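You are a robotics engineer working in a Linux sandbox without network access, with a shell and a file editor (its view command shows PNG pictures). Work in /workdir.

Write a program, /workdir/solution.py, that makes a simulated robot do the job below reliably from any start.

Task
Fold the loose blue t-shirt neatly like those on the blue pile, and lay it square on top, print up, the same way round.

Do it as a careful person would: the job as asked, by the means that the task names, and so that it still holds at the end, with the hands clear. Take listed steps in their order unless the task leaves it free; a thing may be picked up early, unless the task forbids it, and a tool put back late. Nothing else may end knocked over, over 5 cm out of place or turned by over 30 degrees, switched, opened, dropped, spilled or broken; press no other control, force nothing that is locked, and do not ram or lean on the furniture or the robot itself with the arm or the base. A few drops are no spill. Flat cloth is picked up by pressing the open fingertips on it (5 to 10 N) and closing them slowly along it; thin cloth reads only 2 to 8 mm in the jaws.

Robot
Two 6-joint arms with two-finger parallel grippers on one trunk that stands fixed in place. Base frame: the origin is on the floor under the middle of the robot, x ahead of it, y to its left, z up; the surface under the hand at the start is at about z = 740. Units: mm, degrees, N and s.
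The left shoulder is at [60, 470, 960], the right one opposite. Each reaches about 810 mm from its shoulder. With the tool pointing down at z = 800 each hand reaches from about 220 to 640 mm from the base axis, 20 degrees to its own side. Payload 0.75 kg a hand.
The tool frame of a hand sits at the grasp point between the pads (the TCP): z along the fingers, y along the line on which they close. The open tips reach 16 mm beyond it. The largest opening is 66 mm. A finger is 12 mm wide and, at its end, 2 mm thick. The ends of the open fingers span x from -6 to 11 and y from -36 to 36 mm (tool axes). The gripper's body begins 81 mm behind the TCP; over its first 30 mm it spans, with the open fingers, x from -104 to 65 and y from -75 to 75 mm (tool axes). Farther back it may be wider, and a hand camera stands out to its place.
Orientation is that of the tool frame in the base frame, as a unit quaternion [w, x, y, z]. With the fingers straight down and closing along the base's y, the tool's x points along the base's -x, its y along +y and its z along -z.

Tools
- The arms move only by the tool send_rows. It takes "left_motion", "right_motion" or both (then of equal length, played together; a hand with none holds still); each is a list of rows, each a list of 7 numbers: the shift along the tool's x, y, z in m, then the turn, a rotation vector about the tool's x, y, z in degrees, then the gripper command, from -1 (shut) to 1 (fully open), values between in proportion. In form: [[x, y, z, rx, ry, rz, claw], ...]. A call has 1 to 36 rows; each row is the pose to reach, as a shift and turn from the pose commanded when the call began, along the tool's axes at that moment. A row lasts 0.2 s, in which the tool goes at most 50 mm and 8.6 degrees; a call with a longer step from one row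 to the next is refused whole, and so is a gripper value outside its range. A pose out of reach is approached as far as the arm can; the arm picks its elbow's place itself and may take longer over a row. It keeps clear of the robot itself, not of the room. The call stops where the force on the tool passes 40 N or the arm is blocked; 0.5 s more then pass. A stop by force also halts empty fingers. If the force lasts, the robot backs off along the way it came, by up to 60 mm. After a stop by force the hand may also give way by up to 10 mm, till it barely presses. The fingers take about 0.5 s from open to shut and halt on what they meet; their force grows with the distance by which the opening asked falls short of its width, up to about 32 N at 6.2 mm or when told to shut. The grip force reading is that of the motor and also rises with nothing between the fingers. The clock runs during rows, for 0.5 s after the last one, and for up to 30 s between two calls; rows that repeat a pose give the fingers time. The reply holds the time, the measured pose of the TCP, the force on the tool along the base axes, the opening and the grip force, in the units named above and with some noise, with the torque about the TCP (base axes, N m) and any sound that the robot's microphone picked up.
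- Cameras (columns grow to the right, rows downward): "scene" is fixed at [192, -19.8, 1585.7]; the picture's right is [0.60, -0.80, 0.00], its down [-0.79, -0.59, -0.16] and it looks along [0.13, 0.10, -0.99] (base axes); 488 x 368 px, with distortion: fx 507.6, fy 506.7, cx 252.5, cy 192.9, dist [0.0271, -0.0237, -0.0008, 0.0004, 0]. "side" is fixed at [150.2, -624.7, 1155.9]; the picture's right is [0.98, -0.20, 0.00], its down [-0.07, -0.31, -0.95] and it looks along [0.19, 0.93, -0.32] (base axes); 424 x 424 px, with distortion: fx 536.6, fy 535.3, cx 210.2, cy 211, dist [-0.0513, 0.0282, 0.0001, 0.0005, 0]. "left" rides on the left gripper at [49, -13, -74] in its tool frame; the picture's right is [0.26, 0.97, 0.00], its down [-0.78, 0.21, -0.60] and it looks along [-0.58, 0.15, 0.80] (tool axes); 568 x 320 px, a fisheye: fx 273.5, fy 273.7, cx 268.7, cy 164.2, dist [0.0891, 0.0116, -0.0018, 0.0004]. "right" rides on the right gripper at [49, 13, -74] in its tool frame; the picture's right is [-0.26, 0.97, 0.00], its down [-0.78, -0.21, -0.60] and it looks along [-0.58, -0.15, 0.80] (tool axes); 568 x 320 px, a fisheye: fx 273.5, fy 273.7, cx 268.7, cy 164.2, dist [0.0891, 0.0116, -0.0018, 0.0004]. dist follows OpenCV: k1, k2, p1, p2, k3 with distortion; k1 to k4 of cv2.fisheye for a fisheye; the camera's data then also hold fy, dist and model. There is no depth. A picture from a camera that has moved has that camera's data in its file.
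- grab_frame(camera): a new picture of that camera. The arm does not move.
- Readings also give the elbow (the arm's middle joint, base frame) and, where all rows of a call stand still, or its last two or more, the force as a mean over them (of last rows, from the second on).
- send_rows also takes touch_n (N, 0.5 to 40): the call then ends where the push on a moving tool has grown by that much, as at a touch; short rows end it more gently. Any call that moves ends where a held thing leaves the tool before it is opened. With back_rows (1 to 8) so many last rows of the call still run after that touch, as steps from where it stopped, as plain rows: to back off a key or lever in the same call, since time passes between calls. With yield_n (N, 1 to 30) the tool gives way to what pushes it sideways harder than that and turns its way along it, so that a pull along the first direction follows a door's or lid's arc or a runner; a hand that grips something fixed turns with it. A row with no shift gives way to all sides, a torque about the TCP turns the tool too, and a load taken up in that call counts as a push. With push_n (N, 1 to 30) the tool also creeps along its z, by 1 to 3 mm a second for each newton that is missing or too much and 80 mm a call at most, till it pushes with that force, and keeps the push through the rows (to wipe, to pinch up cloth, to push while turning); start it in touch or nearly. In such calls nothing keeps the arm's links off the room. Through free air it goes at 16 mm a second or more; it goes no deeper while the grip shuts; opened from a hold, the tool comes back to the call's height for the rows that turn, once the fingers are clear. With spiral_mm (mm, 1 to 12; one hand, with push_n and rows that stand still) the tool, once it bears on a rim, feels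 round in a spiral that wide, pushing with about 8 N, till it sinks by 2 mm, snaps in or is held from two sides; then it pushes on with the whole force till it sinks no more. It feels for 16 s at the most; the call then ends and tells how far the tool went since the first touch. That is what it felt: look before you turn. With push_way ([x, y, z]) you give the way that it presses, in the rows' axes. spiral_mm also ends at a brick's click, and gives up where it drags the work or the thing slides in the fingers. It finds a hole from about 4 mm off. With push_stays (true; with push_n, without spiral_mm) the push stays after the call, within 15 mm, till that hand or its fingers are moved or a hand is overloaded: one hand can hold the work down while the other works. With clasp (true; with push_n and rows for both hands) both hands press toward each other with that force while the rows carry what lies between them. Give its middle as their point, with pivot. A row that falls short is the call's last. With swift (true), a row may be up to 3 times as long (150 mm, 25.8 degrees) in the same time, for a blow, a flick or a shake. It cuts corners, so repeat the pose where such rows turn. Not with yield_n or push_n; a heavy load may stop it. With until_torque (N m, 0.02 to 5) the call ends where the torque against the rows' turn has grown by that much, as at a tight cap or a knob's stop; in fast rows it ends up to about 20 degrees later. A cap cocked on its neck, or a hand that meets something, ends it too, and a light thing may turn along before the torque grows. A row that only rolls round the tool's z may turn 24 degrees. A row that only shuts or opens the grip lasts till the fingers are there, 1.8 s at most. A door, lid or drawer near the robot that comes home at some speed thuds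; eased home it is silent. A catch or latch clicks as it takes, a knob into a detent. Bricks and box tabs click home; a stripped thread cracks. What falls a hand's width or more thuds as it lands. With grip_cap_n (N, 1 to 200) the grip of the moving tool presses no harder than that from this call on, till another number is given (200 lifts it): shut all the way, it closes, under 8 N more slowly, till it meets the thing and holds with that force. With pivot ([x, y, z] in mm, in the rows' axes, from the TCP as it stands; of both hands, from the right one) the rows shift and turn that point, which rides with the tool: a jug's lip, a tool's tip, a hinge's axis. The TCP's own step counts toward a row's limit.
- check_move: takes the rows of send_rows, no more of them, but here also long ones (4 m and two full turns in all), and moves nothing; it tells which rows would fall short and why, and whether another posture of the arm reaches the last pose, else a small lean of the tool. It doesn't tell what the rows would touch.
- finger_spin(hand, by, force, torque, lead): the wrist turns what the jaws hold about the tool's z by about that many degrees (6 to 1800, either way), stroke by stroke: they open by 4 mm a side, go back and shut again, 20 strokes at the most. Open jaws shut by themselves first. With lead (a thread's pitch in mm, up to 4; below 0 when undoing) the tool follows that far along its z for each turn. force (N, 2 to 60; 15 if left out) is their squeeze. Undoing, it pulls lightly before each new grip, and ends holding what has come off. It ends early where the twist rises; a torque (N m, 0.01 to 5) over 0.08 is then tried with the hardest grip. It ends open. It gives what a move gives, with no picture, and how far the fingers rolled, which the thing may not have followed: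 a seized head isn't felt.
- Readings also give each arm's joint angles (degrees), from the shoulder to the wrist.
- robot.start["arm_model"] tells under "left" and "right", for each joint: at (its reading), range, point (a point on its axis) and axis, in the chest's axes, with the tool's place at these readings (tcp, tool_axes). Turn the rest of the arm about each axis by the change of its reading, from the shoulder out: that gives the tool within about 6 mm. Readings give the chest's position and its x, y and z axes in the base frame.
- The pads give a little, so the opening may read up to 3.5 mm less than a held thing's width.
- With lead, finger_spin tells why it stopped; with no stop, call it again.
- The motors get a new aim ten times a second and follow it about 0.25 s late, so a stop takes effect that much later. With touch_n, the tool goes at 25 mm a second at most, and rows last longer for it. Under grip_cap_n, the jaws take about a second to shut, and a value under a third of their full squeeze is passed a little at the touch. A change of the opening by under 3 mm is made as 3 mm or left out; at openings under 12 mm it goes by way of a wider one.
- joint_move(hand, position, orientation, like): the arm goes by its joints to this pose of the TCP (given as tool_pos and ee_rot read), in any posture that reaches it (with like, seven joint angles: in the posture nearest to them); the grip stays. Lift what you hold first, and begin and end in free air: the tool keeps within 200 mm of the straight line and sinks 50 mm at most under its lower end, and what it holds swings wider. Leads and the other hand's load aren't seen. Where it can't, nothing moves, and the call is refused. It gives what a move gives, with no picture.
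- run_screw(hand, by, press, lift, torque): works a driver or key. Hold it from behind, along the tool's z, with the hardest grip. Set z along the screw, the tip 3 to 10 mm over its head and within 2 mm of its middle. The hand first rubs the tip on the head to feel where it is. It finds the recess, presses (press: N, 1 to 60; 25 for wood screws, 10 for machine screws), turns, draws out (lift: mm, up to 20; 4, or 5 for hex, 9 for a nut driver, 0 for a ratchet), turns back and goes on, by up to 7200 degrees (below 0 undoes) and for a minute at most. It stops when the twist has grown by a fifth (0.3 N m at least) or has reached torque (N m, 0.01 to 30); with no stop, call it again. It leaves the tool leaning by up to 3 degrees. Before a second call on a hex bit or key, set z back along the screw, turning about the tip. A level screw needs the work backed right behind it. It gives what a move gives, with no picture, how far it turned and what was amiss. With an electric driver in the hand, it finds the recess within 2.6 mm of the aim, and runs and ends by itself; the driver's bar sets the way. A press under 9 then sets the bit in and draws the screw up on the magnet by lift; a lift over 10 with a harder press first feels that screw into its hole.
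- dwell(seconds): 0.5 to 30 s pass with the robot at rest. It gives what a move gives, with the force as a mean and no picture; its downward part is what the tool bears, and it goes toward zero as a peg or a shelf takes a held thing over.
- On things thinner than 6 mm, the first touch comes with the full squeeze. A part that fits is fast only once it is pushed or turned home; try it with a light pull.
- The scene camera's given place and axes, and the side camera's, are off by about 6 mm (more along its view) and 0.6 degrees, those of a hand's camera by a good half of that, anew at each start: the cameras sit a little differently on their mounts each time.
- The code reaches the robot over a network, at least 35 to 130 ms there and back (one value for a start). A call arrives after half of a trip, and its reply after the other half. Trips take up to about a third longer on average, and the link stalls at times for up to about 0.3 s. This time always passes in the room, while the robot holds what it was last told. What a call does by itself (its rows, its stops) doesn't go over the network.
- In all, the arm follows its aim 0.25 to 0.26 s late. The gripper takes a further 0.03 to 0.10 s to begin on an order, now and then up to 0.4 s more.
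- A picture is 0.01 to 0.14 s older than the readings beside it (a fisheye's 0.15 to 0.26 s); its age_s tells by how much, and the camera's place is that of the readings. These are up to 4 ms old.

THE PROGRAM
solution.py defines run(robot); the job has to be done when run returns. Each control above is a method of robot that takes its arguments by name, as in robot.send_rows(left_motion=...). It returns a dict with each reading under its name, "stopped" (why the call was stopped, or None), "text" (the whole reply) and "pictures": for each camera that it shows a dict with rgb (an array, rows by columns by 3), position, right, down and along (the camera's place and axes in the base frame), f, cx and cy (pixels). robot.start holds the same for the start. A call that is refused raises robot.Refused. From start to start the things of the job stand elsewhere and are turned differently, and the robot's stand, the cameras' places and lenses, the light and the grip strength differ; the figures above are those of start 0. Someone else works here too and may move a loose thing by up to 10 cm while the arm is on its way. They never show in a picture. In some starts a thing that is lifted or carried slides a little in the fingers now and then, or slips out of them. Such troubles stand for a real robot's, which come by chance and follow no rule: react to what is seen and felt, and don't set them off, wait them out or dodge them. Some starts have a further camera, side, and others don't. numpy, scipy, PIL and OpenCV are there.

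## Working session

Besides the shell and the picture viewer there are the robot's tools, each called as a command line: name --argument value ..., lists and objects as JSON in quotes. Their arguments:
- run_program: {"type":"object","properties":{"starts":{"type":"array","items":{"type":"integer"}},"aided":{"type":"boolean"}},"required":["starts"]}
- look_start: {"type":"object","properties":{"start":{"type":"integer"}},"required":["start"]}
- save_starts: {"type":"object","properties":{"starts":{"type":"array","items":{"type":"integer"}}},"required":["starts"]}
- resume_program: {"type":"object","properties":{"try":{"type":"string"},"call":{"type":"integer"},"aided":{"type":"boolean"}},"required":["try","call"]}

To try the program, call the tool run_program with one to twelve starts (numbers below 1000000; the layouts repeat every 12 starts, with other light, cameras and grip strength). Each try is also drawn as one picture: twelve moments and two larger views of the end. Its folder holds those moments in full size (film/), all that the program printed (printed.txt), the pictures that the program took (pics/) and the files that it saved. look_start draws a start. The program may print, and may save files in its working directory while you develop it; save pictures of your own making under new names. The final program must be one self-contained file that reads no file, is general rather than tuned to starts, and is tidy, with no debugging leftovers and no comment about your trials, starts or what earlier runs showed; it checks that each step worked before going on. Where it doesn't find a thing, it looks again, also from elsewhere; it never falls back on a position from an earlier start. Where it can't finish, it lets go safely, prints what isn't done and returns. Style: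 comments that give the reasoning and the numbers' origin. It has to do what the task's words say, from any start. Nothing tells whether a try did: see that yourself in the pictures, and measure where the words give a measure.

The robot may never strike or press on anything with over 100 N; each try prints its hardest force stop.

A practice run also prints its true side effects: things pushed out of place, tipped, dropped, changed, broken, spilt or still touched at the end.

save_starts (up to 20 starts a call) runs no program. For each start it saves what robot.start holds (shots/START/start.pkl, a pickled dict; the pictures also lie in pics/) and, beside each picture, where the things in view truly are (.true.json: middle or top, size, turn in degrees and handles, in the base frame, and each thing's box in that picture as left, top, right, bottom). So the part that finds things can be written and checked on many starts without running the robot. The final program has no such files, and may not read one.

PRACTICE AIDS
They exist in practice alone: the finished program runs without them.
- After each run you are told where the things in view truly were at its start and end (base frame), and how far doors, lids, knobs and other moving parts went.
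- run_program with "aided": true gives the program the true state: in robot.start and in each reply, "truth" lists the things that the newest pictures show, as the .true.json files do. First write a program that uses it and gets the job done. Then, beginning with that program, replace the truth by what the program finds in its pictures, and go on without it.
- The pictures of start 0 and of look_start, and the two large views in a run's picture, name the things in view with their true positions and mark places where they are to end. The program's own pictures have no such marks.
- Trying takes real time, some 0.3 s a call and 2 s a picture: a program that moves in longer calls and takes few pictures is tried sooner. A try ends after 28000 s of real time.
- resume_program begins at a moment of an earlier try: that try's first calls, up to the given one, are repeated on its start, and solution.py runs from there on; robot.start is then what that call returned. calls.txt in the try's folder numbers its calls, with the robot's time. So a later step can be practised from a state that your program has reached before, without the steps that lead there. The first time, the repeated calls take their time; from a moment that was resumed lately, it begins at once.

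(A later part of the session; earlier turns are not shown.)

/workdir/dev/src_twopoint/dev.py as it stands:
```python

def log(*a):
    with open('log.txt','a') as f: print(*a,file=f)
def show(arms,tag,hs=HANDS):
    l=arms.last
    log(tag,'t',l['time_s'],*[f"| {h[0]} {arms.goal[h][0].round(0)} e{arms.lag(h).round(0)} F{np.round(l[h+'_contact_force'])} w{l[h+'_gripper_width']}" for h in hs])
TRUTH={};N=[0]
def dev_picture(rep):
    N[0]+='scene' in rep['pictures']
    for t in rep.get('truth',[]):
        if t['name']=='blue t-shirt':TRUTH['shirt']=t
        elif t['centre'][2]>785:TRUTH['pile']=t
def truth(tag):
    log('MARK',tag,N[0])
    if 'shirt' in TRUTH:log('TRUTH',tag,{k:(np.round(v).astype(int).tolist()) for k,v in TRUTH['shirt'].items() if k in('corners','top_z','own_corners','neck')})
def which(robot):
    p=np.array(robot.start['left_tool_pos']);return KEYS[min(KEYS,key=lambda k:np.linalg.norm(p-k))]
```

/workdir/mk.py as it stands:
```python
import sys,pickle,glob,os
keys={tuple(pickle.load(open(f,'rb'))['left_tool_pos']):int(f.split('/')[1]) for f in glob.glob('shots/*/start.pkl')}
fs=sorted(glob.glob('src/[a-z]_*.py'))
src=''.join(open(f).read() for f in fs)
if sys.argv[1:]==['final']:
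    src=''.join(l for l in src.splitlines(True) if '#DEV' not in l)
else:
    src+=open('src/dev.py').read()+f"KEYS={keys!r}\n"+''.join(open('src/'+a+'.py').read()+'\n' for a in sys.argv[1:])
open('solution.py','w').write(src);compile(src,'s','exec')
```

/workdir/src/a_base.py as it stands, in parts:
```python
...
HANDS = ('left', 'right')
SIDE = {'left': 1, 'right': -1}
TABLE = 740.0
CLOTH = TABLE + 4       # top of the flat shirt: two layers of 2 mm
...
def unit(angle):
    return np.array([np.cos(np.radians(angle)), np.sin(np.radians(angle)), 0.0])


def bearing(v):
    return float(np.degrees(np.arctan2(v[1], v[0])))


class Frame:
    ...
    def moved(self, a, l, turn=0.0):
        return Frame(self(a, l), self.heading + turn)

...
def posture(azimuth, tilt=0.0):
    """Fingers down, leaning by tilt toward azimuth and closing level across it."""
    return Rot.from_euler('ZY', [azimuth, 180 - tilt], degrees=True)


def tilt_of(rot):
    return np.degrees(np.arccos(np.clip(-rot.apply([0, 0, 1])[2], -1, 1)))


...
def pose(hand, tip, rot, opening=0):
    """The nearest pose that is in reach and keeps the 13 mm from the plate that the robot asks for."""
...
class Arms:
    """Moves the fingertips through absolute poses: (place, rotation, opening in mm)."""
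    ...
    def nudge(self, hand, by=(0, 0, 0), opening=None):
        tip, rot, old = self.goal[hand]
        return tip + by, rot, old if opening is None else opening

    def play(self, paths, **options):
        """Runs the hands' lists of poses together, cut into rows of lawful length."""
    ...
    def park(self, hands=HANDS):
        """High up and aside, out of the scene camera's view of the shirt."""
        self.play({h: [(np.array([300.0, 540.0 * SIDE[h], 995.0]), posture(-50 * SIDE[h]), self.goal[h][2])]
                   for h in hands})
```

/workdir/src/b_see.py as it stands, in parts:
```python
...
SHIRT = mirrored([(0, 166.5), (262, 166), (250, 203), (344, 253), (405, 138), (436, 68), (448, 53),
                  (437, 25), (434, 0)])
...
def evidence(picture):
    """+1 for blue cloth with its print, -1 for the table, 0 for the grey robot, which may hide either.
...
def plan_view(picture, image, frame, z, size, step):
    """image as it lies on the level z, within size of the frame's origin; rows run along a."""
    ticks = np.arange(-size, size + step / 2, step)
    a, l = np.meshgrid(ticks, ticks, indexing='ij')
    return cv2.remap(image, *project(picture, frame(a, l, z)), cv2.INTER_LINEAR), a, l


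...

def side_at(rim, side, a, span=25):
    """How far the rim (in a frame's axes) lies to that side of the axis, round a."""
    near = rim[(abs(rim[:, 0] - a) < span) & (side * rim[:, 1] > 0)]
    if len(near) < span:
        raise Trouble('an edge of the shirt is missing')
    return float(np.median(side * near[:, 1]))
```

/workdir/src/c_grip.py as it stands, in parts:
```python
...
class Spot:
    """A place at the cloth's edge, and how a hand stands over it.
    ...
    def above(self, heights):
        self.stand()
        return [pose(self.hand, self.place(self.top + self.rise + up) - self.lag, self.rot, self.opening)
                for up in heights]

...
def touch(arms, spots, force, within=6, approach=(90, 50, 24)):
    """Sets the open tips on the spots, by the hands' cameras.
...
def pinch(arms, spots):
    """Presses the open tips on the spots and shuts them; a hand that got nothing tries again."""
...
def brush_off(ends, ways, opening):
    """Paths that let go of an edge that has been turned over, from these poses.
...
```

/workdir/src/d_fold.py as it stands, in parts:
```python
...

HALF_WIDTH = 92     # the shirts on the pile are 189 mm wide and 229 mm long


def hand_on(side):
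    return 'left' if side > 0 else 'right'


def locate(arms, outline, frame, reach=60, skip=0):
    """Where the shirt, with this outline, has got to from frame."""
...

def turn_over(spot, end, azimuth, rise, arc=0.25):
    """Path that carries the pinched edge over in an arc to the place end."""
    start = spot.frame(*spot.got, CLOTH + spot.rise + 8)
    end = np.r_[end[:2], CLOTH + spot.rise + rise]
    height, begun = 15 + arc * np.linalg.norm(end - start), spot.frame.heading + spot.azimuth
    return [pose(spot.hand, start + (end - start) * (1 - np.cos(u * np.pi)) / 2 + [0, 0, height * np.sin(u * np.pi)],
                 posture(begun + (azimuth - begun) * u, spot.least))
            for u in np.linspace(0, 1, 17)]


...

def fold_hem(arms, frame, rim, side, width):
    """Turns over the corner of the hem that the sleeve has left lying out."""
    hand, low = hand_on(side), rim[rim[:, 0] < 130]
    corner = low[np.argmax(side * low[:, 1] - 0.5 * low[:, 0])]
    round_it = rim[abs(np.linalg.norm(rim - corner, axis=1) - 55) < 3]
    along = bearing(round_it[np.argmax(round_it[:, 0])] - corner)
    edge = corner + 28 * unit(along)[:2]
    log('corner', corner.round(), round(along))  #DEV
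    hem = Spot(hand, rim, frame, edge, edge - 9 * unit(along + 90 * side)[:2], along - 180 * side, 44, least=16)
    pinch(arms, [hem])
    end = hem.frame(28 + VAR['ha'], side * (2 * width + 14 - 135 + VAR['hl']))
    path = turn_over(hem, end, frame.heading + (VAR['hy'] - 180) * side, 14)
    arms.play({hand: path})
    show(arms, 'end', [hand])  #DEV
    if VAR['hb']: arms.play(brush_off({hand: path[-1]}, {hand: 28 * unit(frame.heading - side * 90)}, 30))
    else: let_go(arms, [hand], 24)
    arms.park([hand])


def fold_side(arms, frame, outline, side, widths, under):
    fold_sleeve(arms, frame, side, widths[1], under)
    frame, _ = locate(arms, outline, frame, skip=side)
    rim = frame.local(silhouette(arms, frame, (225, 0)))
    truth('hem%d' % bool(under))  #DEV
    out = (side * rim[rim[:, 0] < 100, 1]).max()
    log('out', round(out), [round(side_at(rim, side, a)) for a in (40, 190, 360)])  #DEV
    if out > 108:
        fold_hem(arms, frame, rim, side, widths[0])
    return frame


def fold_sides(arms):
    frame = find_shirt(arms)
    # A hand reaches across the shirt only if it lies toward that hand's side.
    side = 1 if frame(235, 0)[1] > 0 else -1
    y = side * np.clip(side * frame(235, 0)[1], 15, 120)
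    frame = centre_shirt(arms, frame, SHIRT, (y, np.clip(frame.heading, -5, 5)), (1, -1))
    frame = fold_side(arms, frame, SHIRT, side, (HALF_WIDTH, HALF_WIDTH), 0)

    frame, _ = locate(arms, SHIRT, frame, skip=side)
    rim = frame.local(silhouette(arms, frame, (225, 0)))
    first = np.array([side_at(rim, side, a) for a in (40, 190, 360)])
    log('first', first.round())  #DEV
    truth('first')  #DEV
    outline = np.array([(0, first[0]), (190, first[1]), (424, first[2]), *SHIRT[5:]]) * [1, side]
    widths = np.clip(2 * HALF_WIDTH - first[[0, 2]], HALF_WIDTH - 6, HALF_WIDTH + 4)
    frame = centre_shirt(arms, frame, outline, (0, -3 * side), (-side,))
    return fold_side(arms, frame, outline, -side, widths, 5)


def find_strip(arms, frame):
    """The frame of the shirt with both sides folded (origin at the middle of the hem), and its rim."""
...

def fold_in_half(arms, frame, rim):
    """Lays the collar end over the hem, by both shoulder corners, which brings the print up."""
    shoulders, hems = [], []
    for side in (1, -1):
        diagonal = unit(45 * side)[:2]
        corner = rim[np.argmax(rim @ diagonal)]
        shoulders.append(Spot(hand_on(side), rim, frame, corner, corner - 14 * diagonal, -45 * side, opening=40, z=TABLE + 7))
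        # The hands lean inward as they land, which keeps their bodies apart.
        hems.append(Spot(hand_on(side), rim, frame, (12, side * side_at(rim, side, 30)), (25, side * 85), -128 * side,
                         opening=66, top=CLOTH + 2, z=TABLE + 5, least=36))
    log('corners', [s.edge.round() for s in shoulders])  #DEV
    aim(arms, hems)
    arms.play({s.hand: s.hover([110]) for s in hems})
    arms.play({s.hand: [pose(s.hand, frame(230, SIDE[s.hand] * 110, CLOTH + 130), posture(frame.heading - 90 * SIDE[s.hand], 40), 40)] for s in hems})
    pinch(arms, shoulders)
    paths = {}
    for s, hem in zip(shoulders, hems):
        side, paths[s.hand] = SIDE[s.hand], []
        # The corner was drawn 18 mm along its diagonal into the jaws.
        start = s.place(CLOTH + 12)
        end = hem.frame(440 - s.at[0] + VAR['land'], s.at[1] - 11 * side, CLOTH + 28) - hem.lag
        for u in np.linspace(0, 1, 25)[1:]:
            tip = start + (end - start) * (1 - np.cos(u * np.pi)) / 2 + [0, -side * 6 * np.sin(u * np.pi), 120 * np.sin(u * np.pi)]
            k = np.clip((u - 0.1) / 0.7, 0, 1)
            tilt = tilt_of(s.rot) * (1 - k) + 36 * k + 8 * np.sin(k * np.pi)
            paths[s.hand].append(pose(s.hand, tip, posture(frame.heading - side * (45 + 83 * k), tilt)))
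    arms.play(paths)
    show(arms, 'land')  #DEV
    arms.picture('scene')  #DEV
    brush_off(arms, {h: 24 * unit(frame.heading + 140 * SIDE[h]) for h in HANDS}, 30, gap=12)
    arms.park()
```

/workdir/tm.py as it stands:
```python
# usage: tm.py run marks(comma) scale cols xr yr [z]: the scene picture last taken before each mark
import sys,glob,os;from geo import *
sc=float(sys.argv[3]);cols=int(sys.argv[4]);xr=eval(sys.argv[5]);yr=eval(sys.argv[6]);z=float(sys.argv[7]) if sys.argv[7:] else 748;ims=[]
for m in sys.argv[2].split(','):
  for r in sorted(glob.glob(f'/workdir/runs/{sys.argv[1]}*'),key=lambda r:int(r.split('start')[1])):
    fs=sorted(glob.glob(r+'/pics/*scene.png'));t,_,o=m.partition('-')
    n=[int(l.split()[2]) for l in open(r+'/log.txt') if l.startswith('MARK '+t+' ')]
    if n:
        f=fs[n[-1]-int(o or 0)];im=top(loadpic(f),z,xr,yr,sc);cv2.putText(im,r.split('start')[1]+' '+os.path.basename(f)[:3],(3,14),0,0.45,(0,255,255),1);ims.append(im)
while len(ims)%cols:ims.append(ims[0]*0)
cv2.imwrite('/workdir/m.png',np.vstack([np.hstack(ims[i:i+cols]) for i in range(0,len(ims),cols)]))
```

View /workdir/m.png

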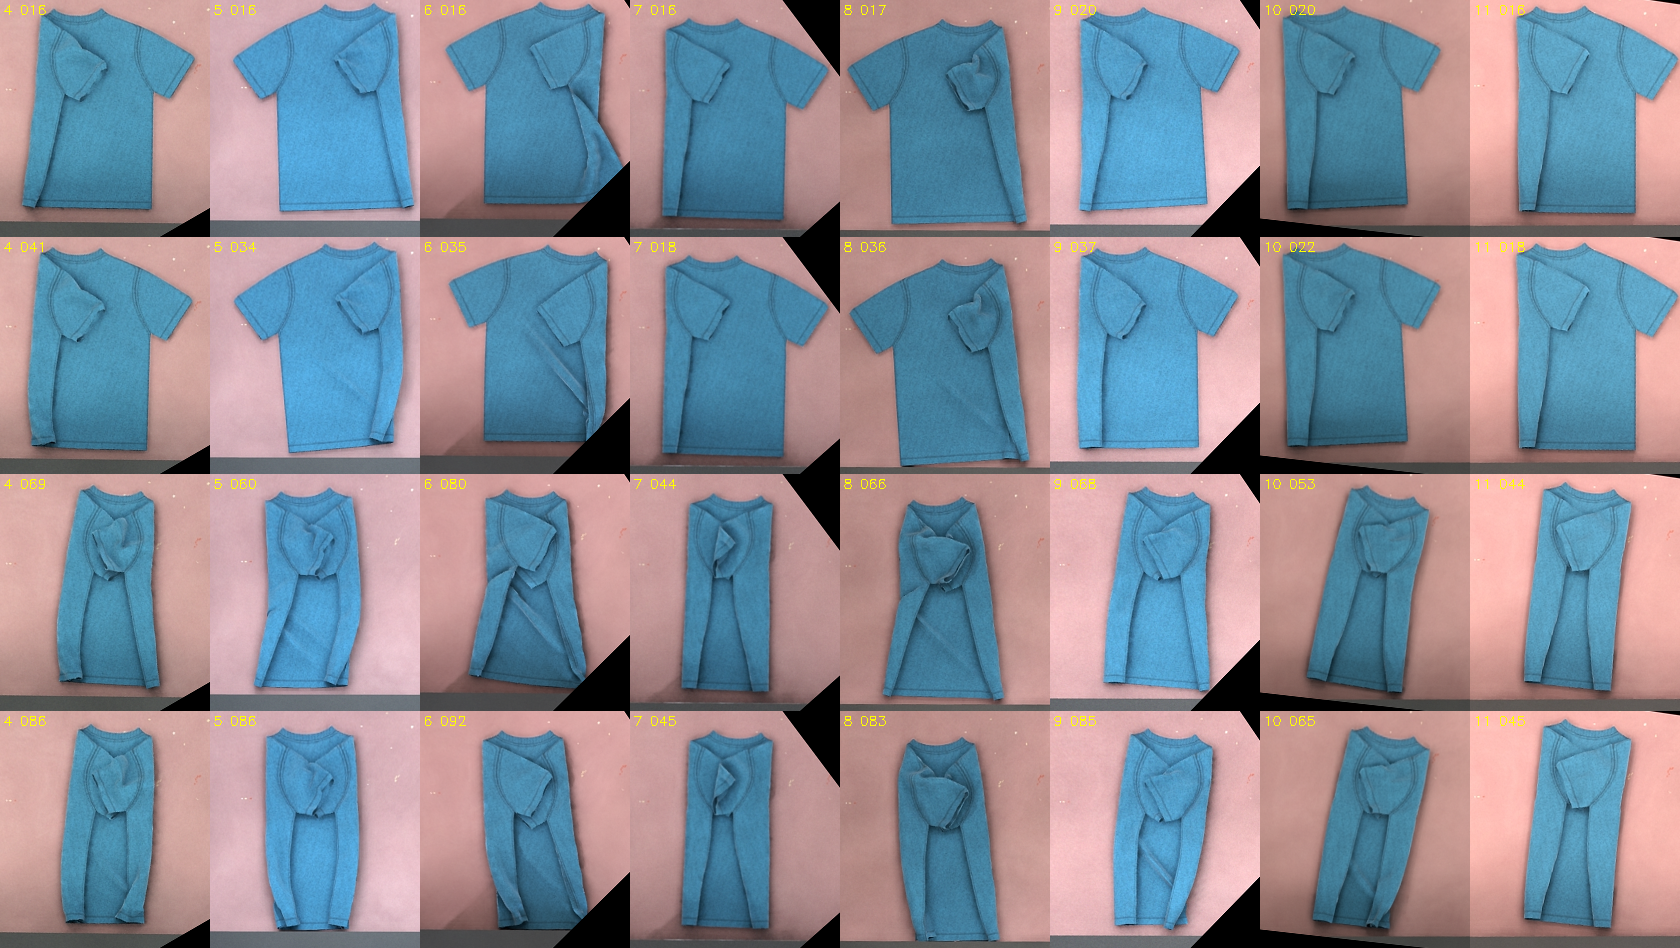

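View /workdir/start0/pics/000_scene.png

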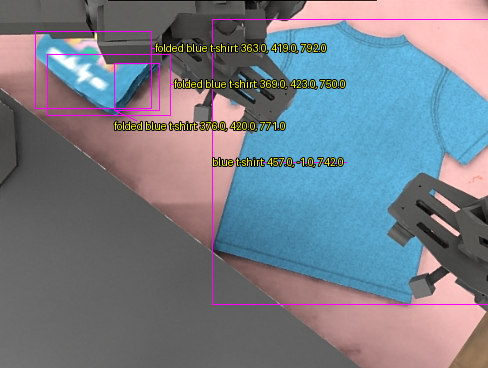

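```bash
cd /workdir; cp -r src dev/src_026; python - <<'E'
import re
s=open('src/d_fold.py').read()
a=s.index('def turn_over');b=s.index('def fold_hem')
s=s[:a]+'''def turn_over(spot, end, azimuth, rise, arc):
    """Path that carries the pinched edge over in an arc to the place end."""
    start = spot.frame(*spot.got, CLOTH + spot.rise + 8)
    end = np.r_[end[:2], CLOTH + spot.rise + rise]
    height, begun = 15 + arc * np.linalg.norm(end - start), spot.frame.heading + spot.azimuth
    return [pose(spot.hand, start + (end - start) * (1 - np.cos(u * np.pi)) / 2 + [0, 0, height * np.sin(u * np.pi)],
                 posture(begun + (azimuth - begun) * u, spot.least))
            for u in np.linspace(0, 1, 17)]


def folded_over(point, widths):
    """Where point gets to by a fold that leaves these widths at the hem and at the shoulder."""
    across = unit(bearing((SHOULDER_AT, widths[1] - widths[0])) + 90)[:2]
    return point - 2 * across * (across @ (point - (0, widths[0])))


def fold_sleeve(arms, frame, outline, side, widths, under):
    """Turns one side over the back by its cuff. The rest of that side follows like a page."""
    hand, edge, inward = hand_on(side), np.array([315, 237.5 * side]), unit(-62 * side)[:2]
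    # Across the cuff: one finger 11 mm off the cloth, the other 33 mm on it.
    cuff = Spot(hand, SHIRT, frame, edge, edge + 11 * inward, 28 * side)
    pinch(arms, [cuff])
    held = (cuff.got + 22 * inward) * [1, side]
    end = (folded_over(held, widths) + (VAR['ca'], 14 + VAR['cl'])) * [1, side]
    path = turn_over(cuff, cuff.frame(*end), frame.heading - 28 * side, VAR['gap'] + under, VAR['arc'])
    arms.play({hand: path})
    # A fold can be drawn in but not pushed out, so it is laid wide and then drawn in by sight.
    for _ in range(3):
        show(arms, 'end', [hand])  #DEV
        frame, picture = locate(arms, outline, frame, 30, side)
        truth('hold%d' % bool(under))  #DEV
        lies = fold_line(picture, frame, side, widths)
        pull = (folded_over(held, np.minimum(lies, widths)) - folded_over(held, lies)) * [1, side]
        log('  lies', lies.round(), 'wish', np.round(widths), 'pull', pull.round())  #DEV
        if (lies - widths).max() < 5:
            break
        pull = pull @ frame.axes[:2] * min(1, 25 / np.linalg.norm(pull))
        arms.play({hand: [pose(hand, *arms.nudge(hand, pull * u)) for u in (0.5, 1)]})
    arms.picture(hand)  #DEV
    arms.play(brush_off({hand: arms.goal[hand]}, {hand: 42 * unit(frame.heading - side * VAR['bd'])}, 36))
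    arms.park([hand])
    return frame


'''+s[b:]
s=s.replace("    fold_sleeve(arms, frame, side, widths[1], under)\n","    frame = fold_sleeve(arms, frame, outline, side, widths, under)\n")
s=s.replace("if out > 108:","if out > 118:").replace("(VAR['hy'] - 180) * side, 14)","(VAR['hy'] - 180) * side, 14, 0.25)")
s=s.replace("(HALF_WIDTH, HALF_WIDTH), 0)","np.full(2, HALF_WIDTH), 0)").replace("(0, -3 * side), (-side,))","(0, VAR['hd'] * side), (-side,))")
s=s.replace("229 mm long\n","229 mm long\nSHOULDER_AT = 424   # from the hem to where that width meets the shoulder\n")
a=s.index('def fold_in_half')
s=s[:a]+'''def fold_in_half(arms, frame, rim):
    """Lays the collar end over the hem, by both shoulder corners, which brings the print up."""
    shoulders, hems = [], []
    for side in (1, -1):
        diagonal = unit(45 * side)[:2]
        corner = rim[np.argmax(rim @ diagonal)]
        shoulders.append(Spot(hand_on(side), rim, frame, corner, corner - 14 * diagonal, -45 * side, opening=40, z=TABLE + 7))
        # The hands lean inward as they land, which keeps their bodies apart.
        hems.append(Spot(hand_on(side), rim, frame, (12, side * side_at(rim, side, 30)), (28, side * 82), -128 * side,
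                         opening=50, top=CLOTH + 2, z=TABLE + 5, least=VAR['lt']))
    log('corners', [s.edge.round() for s in shoulders])  #DEV
    arms.play({s.hand: [pose(s.hand, frame(120, SIDE[s.hand] * 170, CLOTH + 150), posture(frame.heading - 110 * SIDE[s.hand], 36), 50)] for s in hems})
    touch(arms, hems, 8, within=15)
    arms.play({s.hand: s.above((20, 60, 110)) for s in hems})
    arms.play({s.hand: [pose(s.hand, frame(230, SIDE[s.hand] * 110, CLOTH + 130), posture(frame.heading - 90 * SIDE[s.hand], 40), 40)] for s in hems})
    pinch(arms, shoulders)
    paths = {}
    for s, hem in zip(shoulders, hems):
        side, paths[s.hand] = SIDE[s.hand], []
        start = s.frame(*s.got, CLOTH + s.rise + 12)
        # The corner was drawn 18 mm along its diagonal into the jaws.
        end = hem.frame(440 - s.got[0] + VAR['land'], s.got[1] - 11 * side, CLOTH + hem.rise + VAR['lz'])
        for u in np.linspace(0, 1, 25)[1:]:
            tip = start + (end - start) * (1 - np.cos(u * np.pi)) / 2 + [0, -side * 6 * np.sin(u * np.pi), VAR['lh'] * np.sin(u * np.pi)]
            k = np.clip((u - 0.1) / 0.7, 0, 1)
            tilt = tilt_of(s.rot) * (1 - k) + VAR['lt'] * k + 8 * np.sin(k * np.pi)
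            paths[s.hand].append(pose(s.hand, tip, posture(frame.heading - side * (45 + 83 * k), tilt)))
    arms.play(paths)
    show(arms, 'land')  #DEV
    arms.picture('scene'); truth('land')  #DEV
    arms.play(brush_off({h: arms.goal[h] for h in HANDS}, {h: 24 * unit(frame.heading + 140 * SIDE[h]) for h in HANDS}, 30))
    arms.play({h: [pose(h, frame(120, SIDE[h] * 170, CLOTH + 170), posture(frame.heading - 110 * SIDE[h], 36), 30)] for h in HANDS})
    arms.park()
    arms.picture('scene'); truth('half')  #DEV
'''
open('src/d_fold.py','w').write(s)
s=open('src/b_see.py').read()
s=s.replace('''def side_at(''','''def fold_line(picture, frame, side, wish):
    """Widths at the hem and at the shoulder of the side that is being folded; an arm may hide part of it."""
    seen, a, l = plan_view(picture, evidence(picture), frame.moved(210, side * 240), TABLE + 8, 190, 1)
    seen = seen[:, ::side]
    table = (seen < -0.3).argmax(axis=1)
    cloth = ((seen > 0) & (np.arange(381) < table[:, None])).sum(axis=1)
    clear = (cloth > 0) & (table - cloth < 6)
    a, width = a[clear, 0] + 210, cloth[clear] + 50.0
    log('  edge', [(int(a[i]), int(width[i])) for i in range(0, len(a), 45)], a.max() if len(a) else 0)  #DEV
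    # Where too little of it shows, it is taken to lie as wished.
    weights = np.r_[np.c_[1 - a / 424, a / 424], np.eye(2)]
    return np.linalg.lstsq(weights, np.r_[width, wish], rcond=None)[0]


def side_at(''')
open('src/b_see.py','w').write(s)
E
cat > src/x3.py <<'E'
VAR={}
def run(robot):
    arms=Arms(robot);k=which(robot);VAR.update(x0=212,ha=-4,hl=0,hy=5,cl=12,gap=12,bd=88,arc=0.1,ca=5,hb=0,hd=1,lt=34,land=-5,lz=(22,30)[k%2],lh=(120,70)[k//2%2]);log(VAR)
    try:
        arms.park();F,rim=find_strip(arms,fold_sides(arms));fold_in_half(arms,F,rim)
    except Trouble as e:
        log('TROUBLE',e);print(e)
E
python mk.py x3
```

```text
(no output)
```

run_program --starts '[4,5,6,7,8,9,10,11]' --aided true

```text
start 4: the program ran to its end; ended at 63 s after 49 calls; force stops 1, the hardest at 40 N; side effects: print tee is still touched; picture: runs/027_start4/film.png
truly, at the start (base frame, mm): blue t-shirt middle [451.0, 41.0, 742.0], its own corners (two of the hem, then the upper outer ends) [[212.0, -115.0, 742.0], [228.0, 218.0, 742.0], [578.0, 287.0, 743.0], [554.0, -217.0, 743.0]], the middle of its top edge [654.0, 31.0, 742.0], 100% lying open; folded blue t-shirt middle [339.0, 468.0, 792.0], turned -106.0 degrees; folded blue t-shirt middle [347.0, 460.0, 771.0], turned -105.0 degrees; folded blue t-shirt middle [342.0, 469.0, 750.0], turned -108.0 degrees
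truly, at the end (base frame, mm): blue t-shirt middle [456.0, 2.0, 747.0], its own corners (two of the hem, then the upper outer ends) [[247.0, -100.0, 749.0], [227.0, 52.0, 746.0], [567.0, -38.0, 753.0], [571.0, 60.0, 761.0]], the middle of its top edge [653.0, 27.0, 742.0], 54% lying open; folded blue t-shirt middle [347.0, 460.0, 771.0], turned -105.0 degrees; folded blue t-shirt middle [339.0, 468.0, 792.0], turned -106.0 degrees; folded blue t-shirt middle [342.0, 469.0, 750.0], turned -108.0 degrees
a move was stopped: stopped in row 4 (left hand): the force on the tool passed its limit at 40 N (the readings are from after the stop) (hand on the robot's body); the commanded pose is now the measured one

start 5: the program ran to its end; ended at 75 s after 68 calls; force stops 0; side effects: none; picture: runs/027_start5/film.png
truly, at the start (base frame, mm): blue t-shirt middle [446.0, -66.0, 742.0], its own corners (two of the hem, then the upper outer ends) [[228.0, -250.0, 742.0], [202.0, 82.0, 742.0], [541.0, 194.0, 743.0], [580.0, -308.0, 743.0]], the middle of its top edge [648.0, -50.0, 742.0], 100% lying open; folded blue t-shirt middle [395.0, 393.0, 792.0], turned -90.0 degrees
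truly, at the end (base frame, mm): blue t-shirt middle [452.0, -12.0, 747.0], its own corners (two of the hem, then the upper outer ends) [[225.0, -62.0, 746.0], [238.0, 95.0, 747.0], [561.0, -76.0, 753.0], [565.0, 19.0, 756.0]], the middle of its top edge [649.0, -33.0, 742.0], 55% lying open; folded blue t-shirt middle [395.0, 393.0, 792.0], turned -90.0 degrees; folded blue t-shirt middle [407.0, 392.0, 771.0], turned -89.0 degrees; folded blue t-shirt middle [399.0, 396.0, 750.0], turned -92.0 degrees
a place to grip is out of reach

start 6: the program ran to its end; ended at 90 s after 65 calls; force stops 0; side effects: none; picture: runs/027_start6/film.png
truly, at the start (base frame, mm): blue t-shirt middle [444.0, -66.0, 742.0], its own corners (two of the hem, then the upper outer ends) [[216.0, -238.0, 742.0], [209.0, 95.0, 742.0], [553.0, 189.0, 743.0], [565.0, -316.0, 743.0]], the middle of its top edge [647.0, -61.0, 742.0], 100% lying open; folded blue t-shirt middle [398.0, 495.0, 792.0], turned -70.0 degrees; folded blue t-shirt middle [409.0, 496.0, 771.0], turned -69.0 degrees; folded blue t-shirt middle [402.0, 501.0, 750.0], turned -72.0 degrees
truly, at the end (base frame, mm): blue t-shirt middle [459.0, -19.0, 747.0], its own corners (two of the hem, then the upper outer ends) [[230.0, -43.0, 747.0], [265.0, 115.0, 758.0], [546.0, -91.0, 763.0], [583.0, 20.0, 750.0]], the middle of its top edge [650.0, -80.0, 742.0], 54% lying open; folded blue t-shirt middle [398.0, 495.0, 792.0], turned -70.0 degrees; folded blue t-shirt middle [409.0, 496.0, 771.0], turned -69.0 degrees; folded blue t-shirt middle [402.0, 501.0, 750.0], turned -72.0 degrees
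a place to grip is out of reach

start 7: the program ran to its end; ended at 74 s after 67 calls; force stops 0; side effects: none; picture: runs/027_start7/film.png
truly, at the start (base frame, mm): blue t-shirt middle [430.0, 40.0, 742.0], its own corners (two of the hem, then the upper outer ends) [[189.0, -111.0, 742.0], [210.0, 221.0, 742.0], [561.0, 285.0, 743.0], [528.0, -219.0, 743.0]], the middle of its top edge [633.0, 28.0, 742.0], 100% lying open; folded blue t-shirt middle [377.0, 409.0, 792.0], turned -80.0 degrees; folded blue t-shirt middle [389.0, 415.0, 771.0], turned -79.0 degrees; folded blue t-shirt middle [382.0, 419.0, 750.0], turned -82.0 degrees
truly, at the end (base frame, mm): blue t-shirt middle [445.0, 2.0, 748.0], its own corners (two of the hem, then the upper outer ends) [[226.0, -76.0, 747.0], [230.0, 76.0, 753.0], [557.0, -55.0, 759.0], [552.0, 78.0, 767.0]], the middle of its top edge [642.0, 1.0, 742.0], 48% lying open; folded blue t-shirt middle [389.0, 415.0, 771.0], turned -79.0 degrees; folded blue t-shirt middle [377.0, 409.0, 792.0], turned -80.0 degrees; folded blue t-shirt middle [382.0, 419.0, 750.0], turned -82.0 degrees
a place to grip is out of reach

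start 8: the program ran to its end; ended at 46 s after 43 calls; force stops 1, the hardest at 40 N; side effects: print tee is still touched; picture: runs/027_start8/film.png
truly, at the start (base frame, mm): blue t-shirt middle [428.0, -39.0, 742.0], its own corners (two of the hem, then the upper outer ends) [[205.0, -217.0, 742.0], [188.0, 115.0, 742.0], [530.0, 219.0, 743.0], [556.0, -285.0, 743.0]], the middle of its top edge [631.0, -28.0, 742.0], 100% lying open; folded blue t-shirt middle [408.0, 385.0, 792.0], turned -69.0 degrees; folded blue t-shirt middle [419.0, 384.0, 771.0], turned -67.0 degrees; folded blue t-shirt middle [412.0, 388.0, 750.0], turned -70.0 degrees
truly, at the end (base frame, mm): blue t-shirt middle [432.0, 31.0, 745.0], its own corners (two of the hem, then the upper outer ends) [[214.0, -77.0, 748.0], [209.0, 168.0, 742.0], [525.0, 236.0, 741.0], [540.0, 55.0, 752.0]], the middle of its top edge [627.0, 5.0, 742.0], 74% lying open; folded blue t-shirt middle [419.0, 384.0, 771.0], turned -67.0 degrees; folded blue t-shirt middle [408.0, 385.0, 792.0], turned -69.0 degrees; folded blue t-shirt middle [412.0, 388.0, 750.0], turned -70.0 degrees
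a move was stopped: stopped in row 1 (left hand): the force on the tool passed its limit at 40 N (the readings are from after the stop); the commanded pose is now the measured one

start 9: the program ran to its end; ended at 72 s after 67 calls; force stops 0; side effects: none; picture: runs/027_start9/film.png
truly, at the start (base frame, mm): blue t-shirt middle [451.0, 53.0, 742.0], its own corners (two of the hem, then the upper outer ends) [[223.0, -119.0, 742.0], [216.0, 214.0, 742.0], [560.0, 308.0, 743.0], [572.0, -197.0, 742.0]], the middle of its top edge [654.0, 57.0, 742.0], 100% lying open; folded blue t-shirt middle [388.0, 442.0, 792.0], turned -79.0 degrees; folded blue t-shirt middle [400.0, 447.0, 771.0], turned -77.0 degrees; folded blue t-shirt middle [393.0, 452.0, 750.0], turned -80.0 degrees
truly, at the end (base frame, mm): blue t-shirt middle [471.0, 11.0, 747.0], its own corners (two of the hem, then the upper outer ends) [[254.0, -72.0, 746.0], [244.0, 73.0, 747.0], [585.0, -17.0, 757.0], [589.0, 67.0, 756.0]], the middle of its top edge [669.0, 21.0, 742.0], 54% lying open; folded blue t-shirt middle [388.0, 442.0, 792.0], turned -79.0 degrees; folded blue t-shirt middle [400.0, 447.0, 771.0], turned -77.0 degrees; folded blue t-shirt middle [393.0, 452.0, 750.0], turned -80.0 degrees
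a place to grip is out of reach

start 10: the program ran to its end; ended at 75 s after 71 calls; force stops 0; side effects: print tee is still touched; picture: runs/027_start10/film.png
truly, at the start (base frame, mm): blue t-shirt middle [460.0, 68.0, 742.0], its own corners (two of the hem, then the upper outer ends) [[231.0, -102.0, 742.0], [226.0, 231.0, 742.0], [569.0, 321.0, 742.0], [579.0, -183.0, 743.0]], the middle of its top edge [663.0, 71.0, 742.0], 100% lying open; folded blue t-shirt middle [371.0, 412.0, 792.0], turned -70.0 degrees; folded blue t-shirt middle [382.0, 411.0, 771.0], turned -68.0 degrees; folded blue t-shirt middle [374.0, 416.0, 750.0], turned -71.0 degrees
truly, at the end (base frame, mm): blue t-shirt middle [464.0, -1.0, 748.0], its own corners (two of the hem, then the upper outer ends) [[250.0, -63.0, 752.0], [243.0, 82.0, 747.0], [576.0, -41.0, 753.0], [579.0, 58.0, 757.0]], the middle of its top edge [660.0, -25.0, 742.0], 49% lying open; folded blue t-shirt middle [371.0, 412.0, 792.0], turned -70.0 degrees; folded blue t-shirt middle [382.0, 411.0, 771.0], turned -68.0 degrees; folded blue t-shirt middle [374.0, 416.0, 750.0], turned -71.0 degrees
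the cloth could not be aimed at

start 11: the program ran to its end; ended at 76 s after 67 calls; force stops 0; side effects: none; picture: runs/027_start11/film.png
truly, at the start (base frame, mm): blue t-shirt middle [437.0, 20.0, 742.0], its own corners (two of the hem, then the upper outer ends) [[199.0, -137.0, 742.0], [213.0, 196.0, 742.0], [563.0, 267.0, 743.0], [541.0, -237.0, 743.0]], the middle of its top edge [640.0, 11.0, 742.0], 100% lying open; folded blue t-shirt middle [344.0, 496.0, 792.0], turned -64.0 degrees; folded blue t-shirt middle [354.0, 495.0, 771.0], turned -63.0 degrees; folded blue t-shirt middle [346.0, 497.0, 750.0], turned -66.0 degrees
truly, at the end (base frame, mm): blue t-shirt middle [445.0, 41.0, 747.0], its own corners (two of the hem, then the upper outer ends) [[244.0, -84.0, 747.0], [218.0, 58.0, 746.0], [559.0, 35.0, 757.0], [548.0, 103.0, 765.0]], the middle of its top edge [636.0, 89.0, 742.0], 54% lying open; folded blue t-shirt middle [344.0, 496.0, 792.0], turned -64.0 degrees; folded blue t-shirt middle [354.0, 495.0, 771.0], turned -63.0 degrees; folded blue t-shirt middle [346.0, 497.0, 750.0], turned -66.0 degrees
a place to grip is out of reach
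```

```bash
cd /workdir; for k in 4 5 6 7 8 9 10 11; do echo == $k; grep -E "lies|^out|strip|TROUBLE|SHORT|MISS|^land" runs/027_start$k/log.txt | cut -c1-170; done; python tm.py 027 hold0,first,second,land,half 2.2 8 "(160,680)" "(-230,230)"
```

```text
== 4
  lies [91. 93.] wish [92 92] pull [-1. -2.]
out 94 [92, 91, 94]
  lies [106.  84.] wish [92. 90.] pull [8. 7.]
  lies [92. 85.] wish [92. 90.] pull [0. 0.]
out 93 [91, 91, 94]
strip [228. -12.] 5.4 len 436.0 w [181, 183, 182, 182, 187]
TROUBLE a move was stopped: stopped in row 4 (left hand): the force on the tool passed its limit at 40 N (the readings are from after the stop) (hand on the robot's body)
== 5
  lies [102. 102.] wish [92 92] pull [-0. 21.]
  lies [101.  88.] wish [92 92] pull [5. 4.]
  lies [97. 84.] wish [92 92] pull [3. 2.]
out 97 [95, 88, 75]
  lies [132.  94.] wish [89. 96.] pull [ 21. -20.]
  lies [104. 103.] wish [89. 96.] pull [  4. -17.]
  lies [103. 100.] wish [89. 96.] pull [  5. -13.]
out 105 [103, 100, 108]
strip [225.  10.] -6.1 len 448.0 w [196, 191, 188, 186, 188]
TROUBLE a place to grip is out of reach
== 6
  lies [95. 94.] wish [92 92] pull [1. 4.]
out 85 [84, 83, 82]
  lies [157.  58.] wish [96. 96.] pull [ 30. -38.]
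  lies [145.  54.] wish [96. 96.] pull [ 25. -31.]
  lies [136.  51.] wish [96. 96.] pull [ 22. -26.]
out 148 [117, 87, 96]
strip [258.  34.] -14.6 len 439.0 w [185, 180, 186, 182, 181]
TROUBLE a place to grip is out of reach
== 7
  lies [106.  99.] wish [92 92] pull [  4. -18.]
  lies [99. 97.] wish [92 92] pull [  1. -11.]
  lies [87. 93.] wish [92 92] pull [-1. -2.]
out 76 [75, 70, 65]
  lies [129.  91.] wish [96. 96.] pull [16. 16.]
  lies [97. 90.] wish [96. 96.] pull [1. 1.]
out 100 [99, 90, 90]
strip [221.  -4.] 1.2 len 431.0 w [171, 167, 161, 157, 159]
TROUBLE a place to grip is out of reach
== 8
  lies [101. 102.] wish [92 92] pull [-1. 19.]
  lies [99. 91.] wish [92 92] pull [4. 3.]
  lies [86. 90.] wish [92 92] pull [ 0. -0.]
out 88 [86, 87, 97]
TROUBLE a move was stopped: stopped in row 1 (left hand): the force on the tool passed its limit at 40 N (the readings are from after the stop); the commanded pose is now
== 9
  lies [90. 93.] wish [92 92] pull [-1. -2.]
out 94 [91, 89, 94]
  lies [122.  78.] wish [93. 90.] pull [16. 15.]
  lies [103.  77.] wish [93. 90.] pull [6. 5.]
  lies [98. 76.] wish [93. 90.] pull [3. 3.]
out 89 [88, 89, 96]
strip [242.   4.] 2.2 len 434.0 w [177, 177, 178, 181, 188]
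TROUBLE a place to grip is out of reach
== 10
  lies [97. 91.] wish [92 92] pull [ 3. -2.]
out 98 [96, 93, 94]
  lies [113.  84.] wish [88. 90.] pull [14. 12.]
  lies [97. 86.] wish [88. 90.] pull [5. 4.]
  lies [86. 89.] wish [88. 90.] pull [ 0. -0.]
out 71 [70, 70, 76]
strip [229.  20.] -4.2 len 435.0 w [163, 165, 163, 164, 170]
TROUBLE the cloth could not be aimed at
== 11
  lies [96. 99.] wish [92 92] pull [ -2. -13.]
  lies [96. 89.] wish [92 92] pull [ 2. -2.]
out 94 [93, 85, 73]
  lies [102. 111.] wish [91. 96.] pull [-2. 29.]
  lies [ 96. 114.] wish [91. 96.] pull [-6. 30.]
  lies [ 94. 110.] wish [91. 96.] pull [-5. 23.]
out 97 [94, 103, 111]
strip [230. -15.] 15.1 len 448.0 w [186, 185, 187, 186, 190]
SHORT ["left hand out of reach, approached as far as the arm can: row 4 (row 4: the arm would meet the robot's body; short by 9.0 mm and 0.0 degrees)"] {'left': (array([2
TROUBLE a place to grip is out of reach
```

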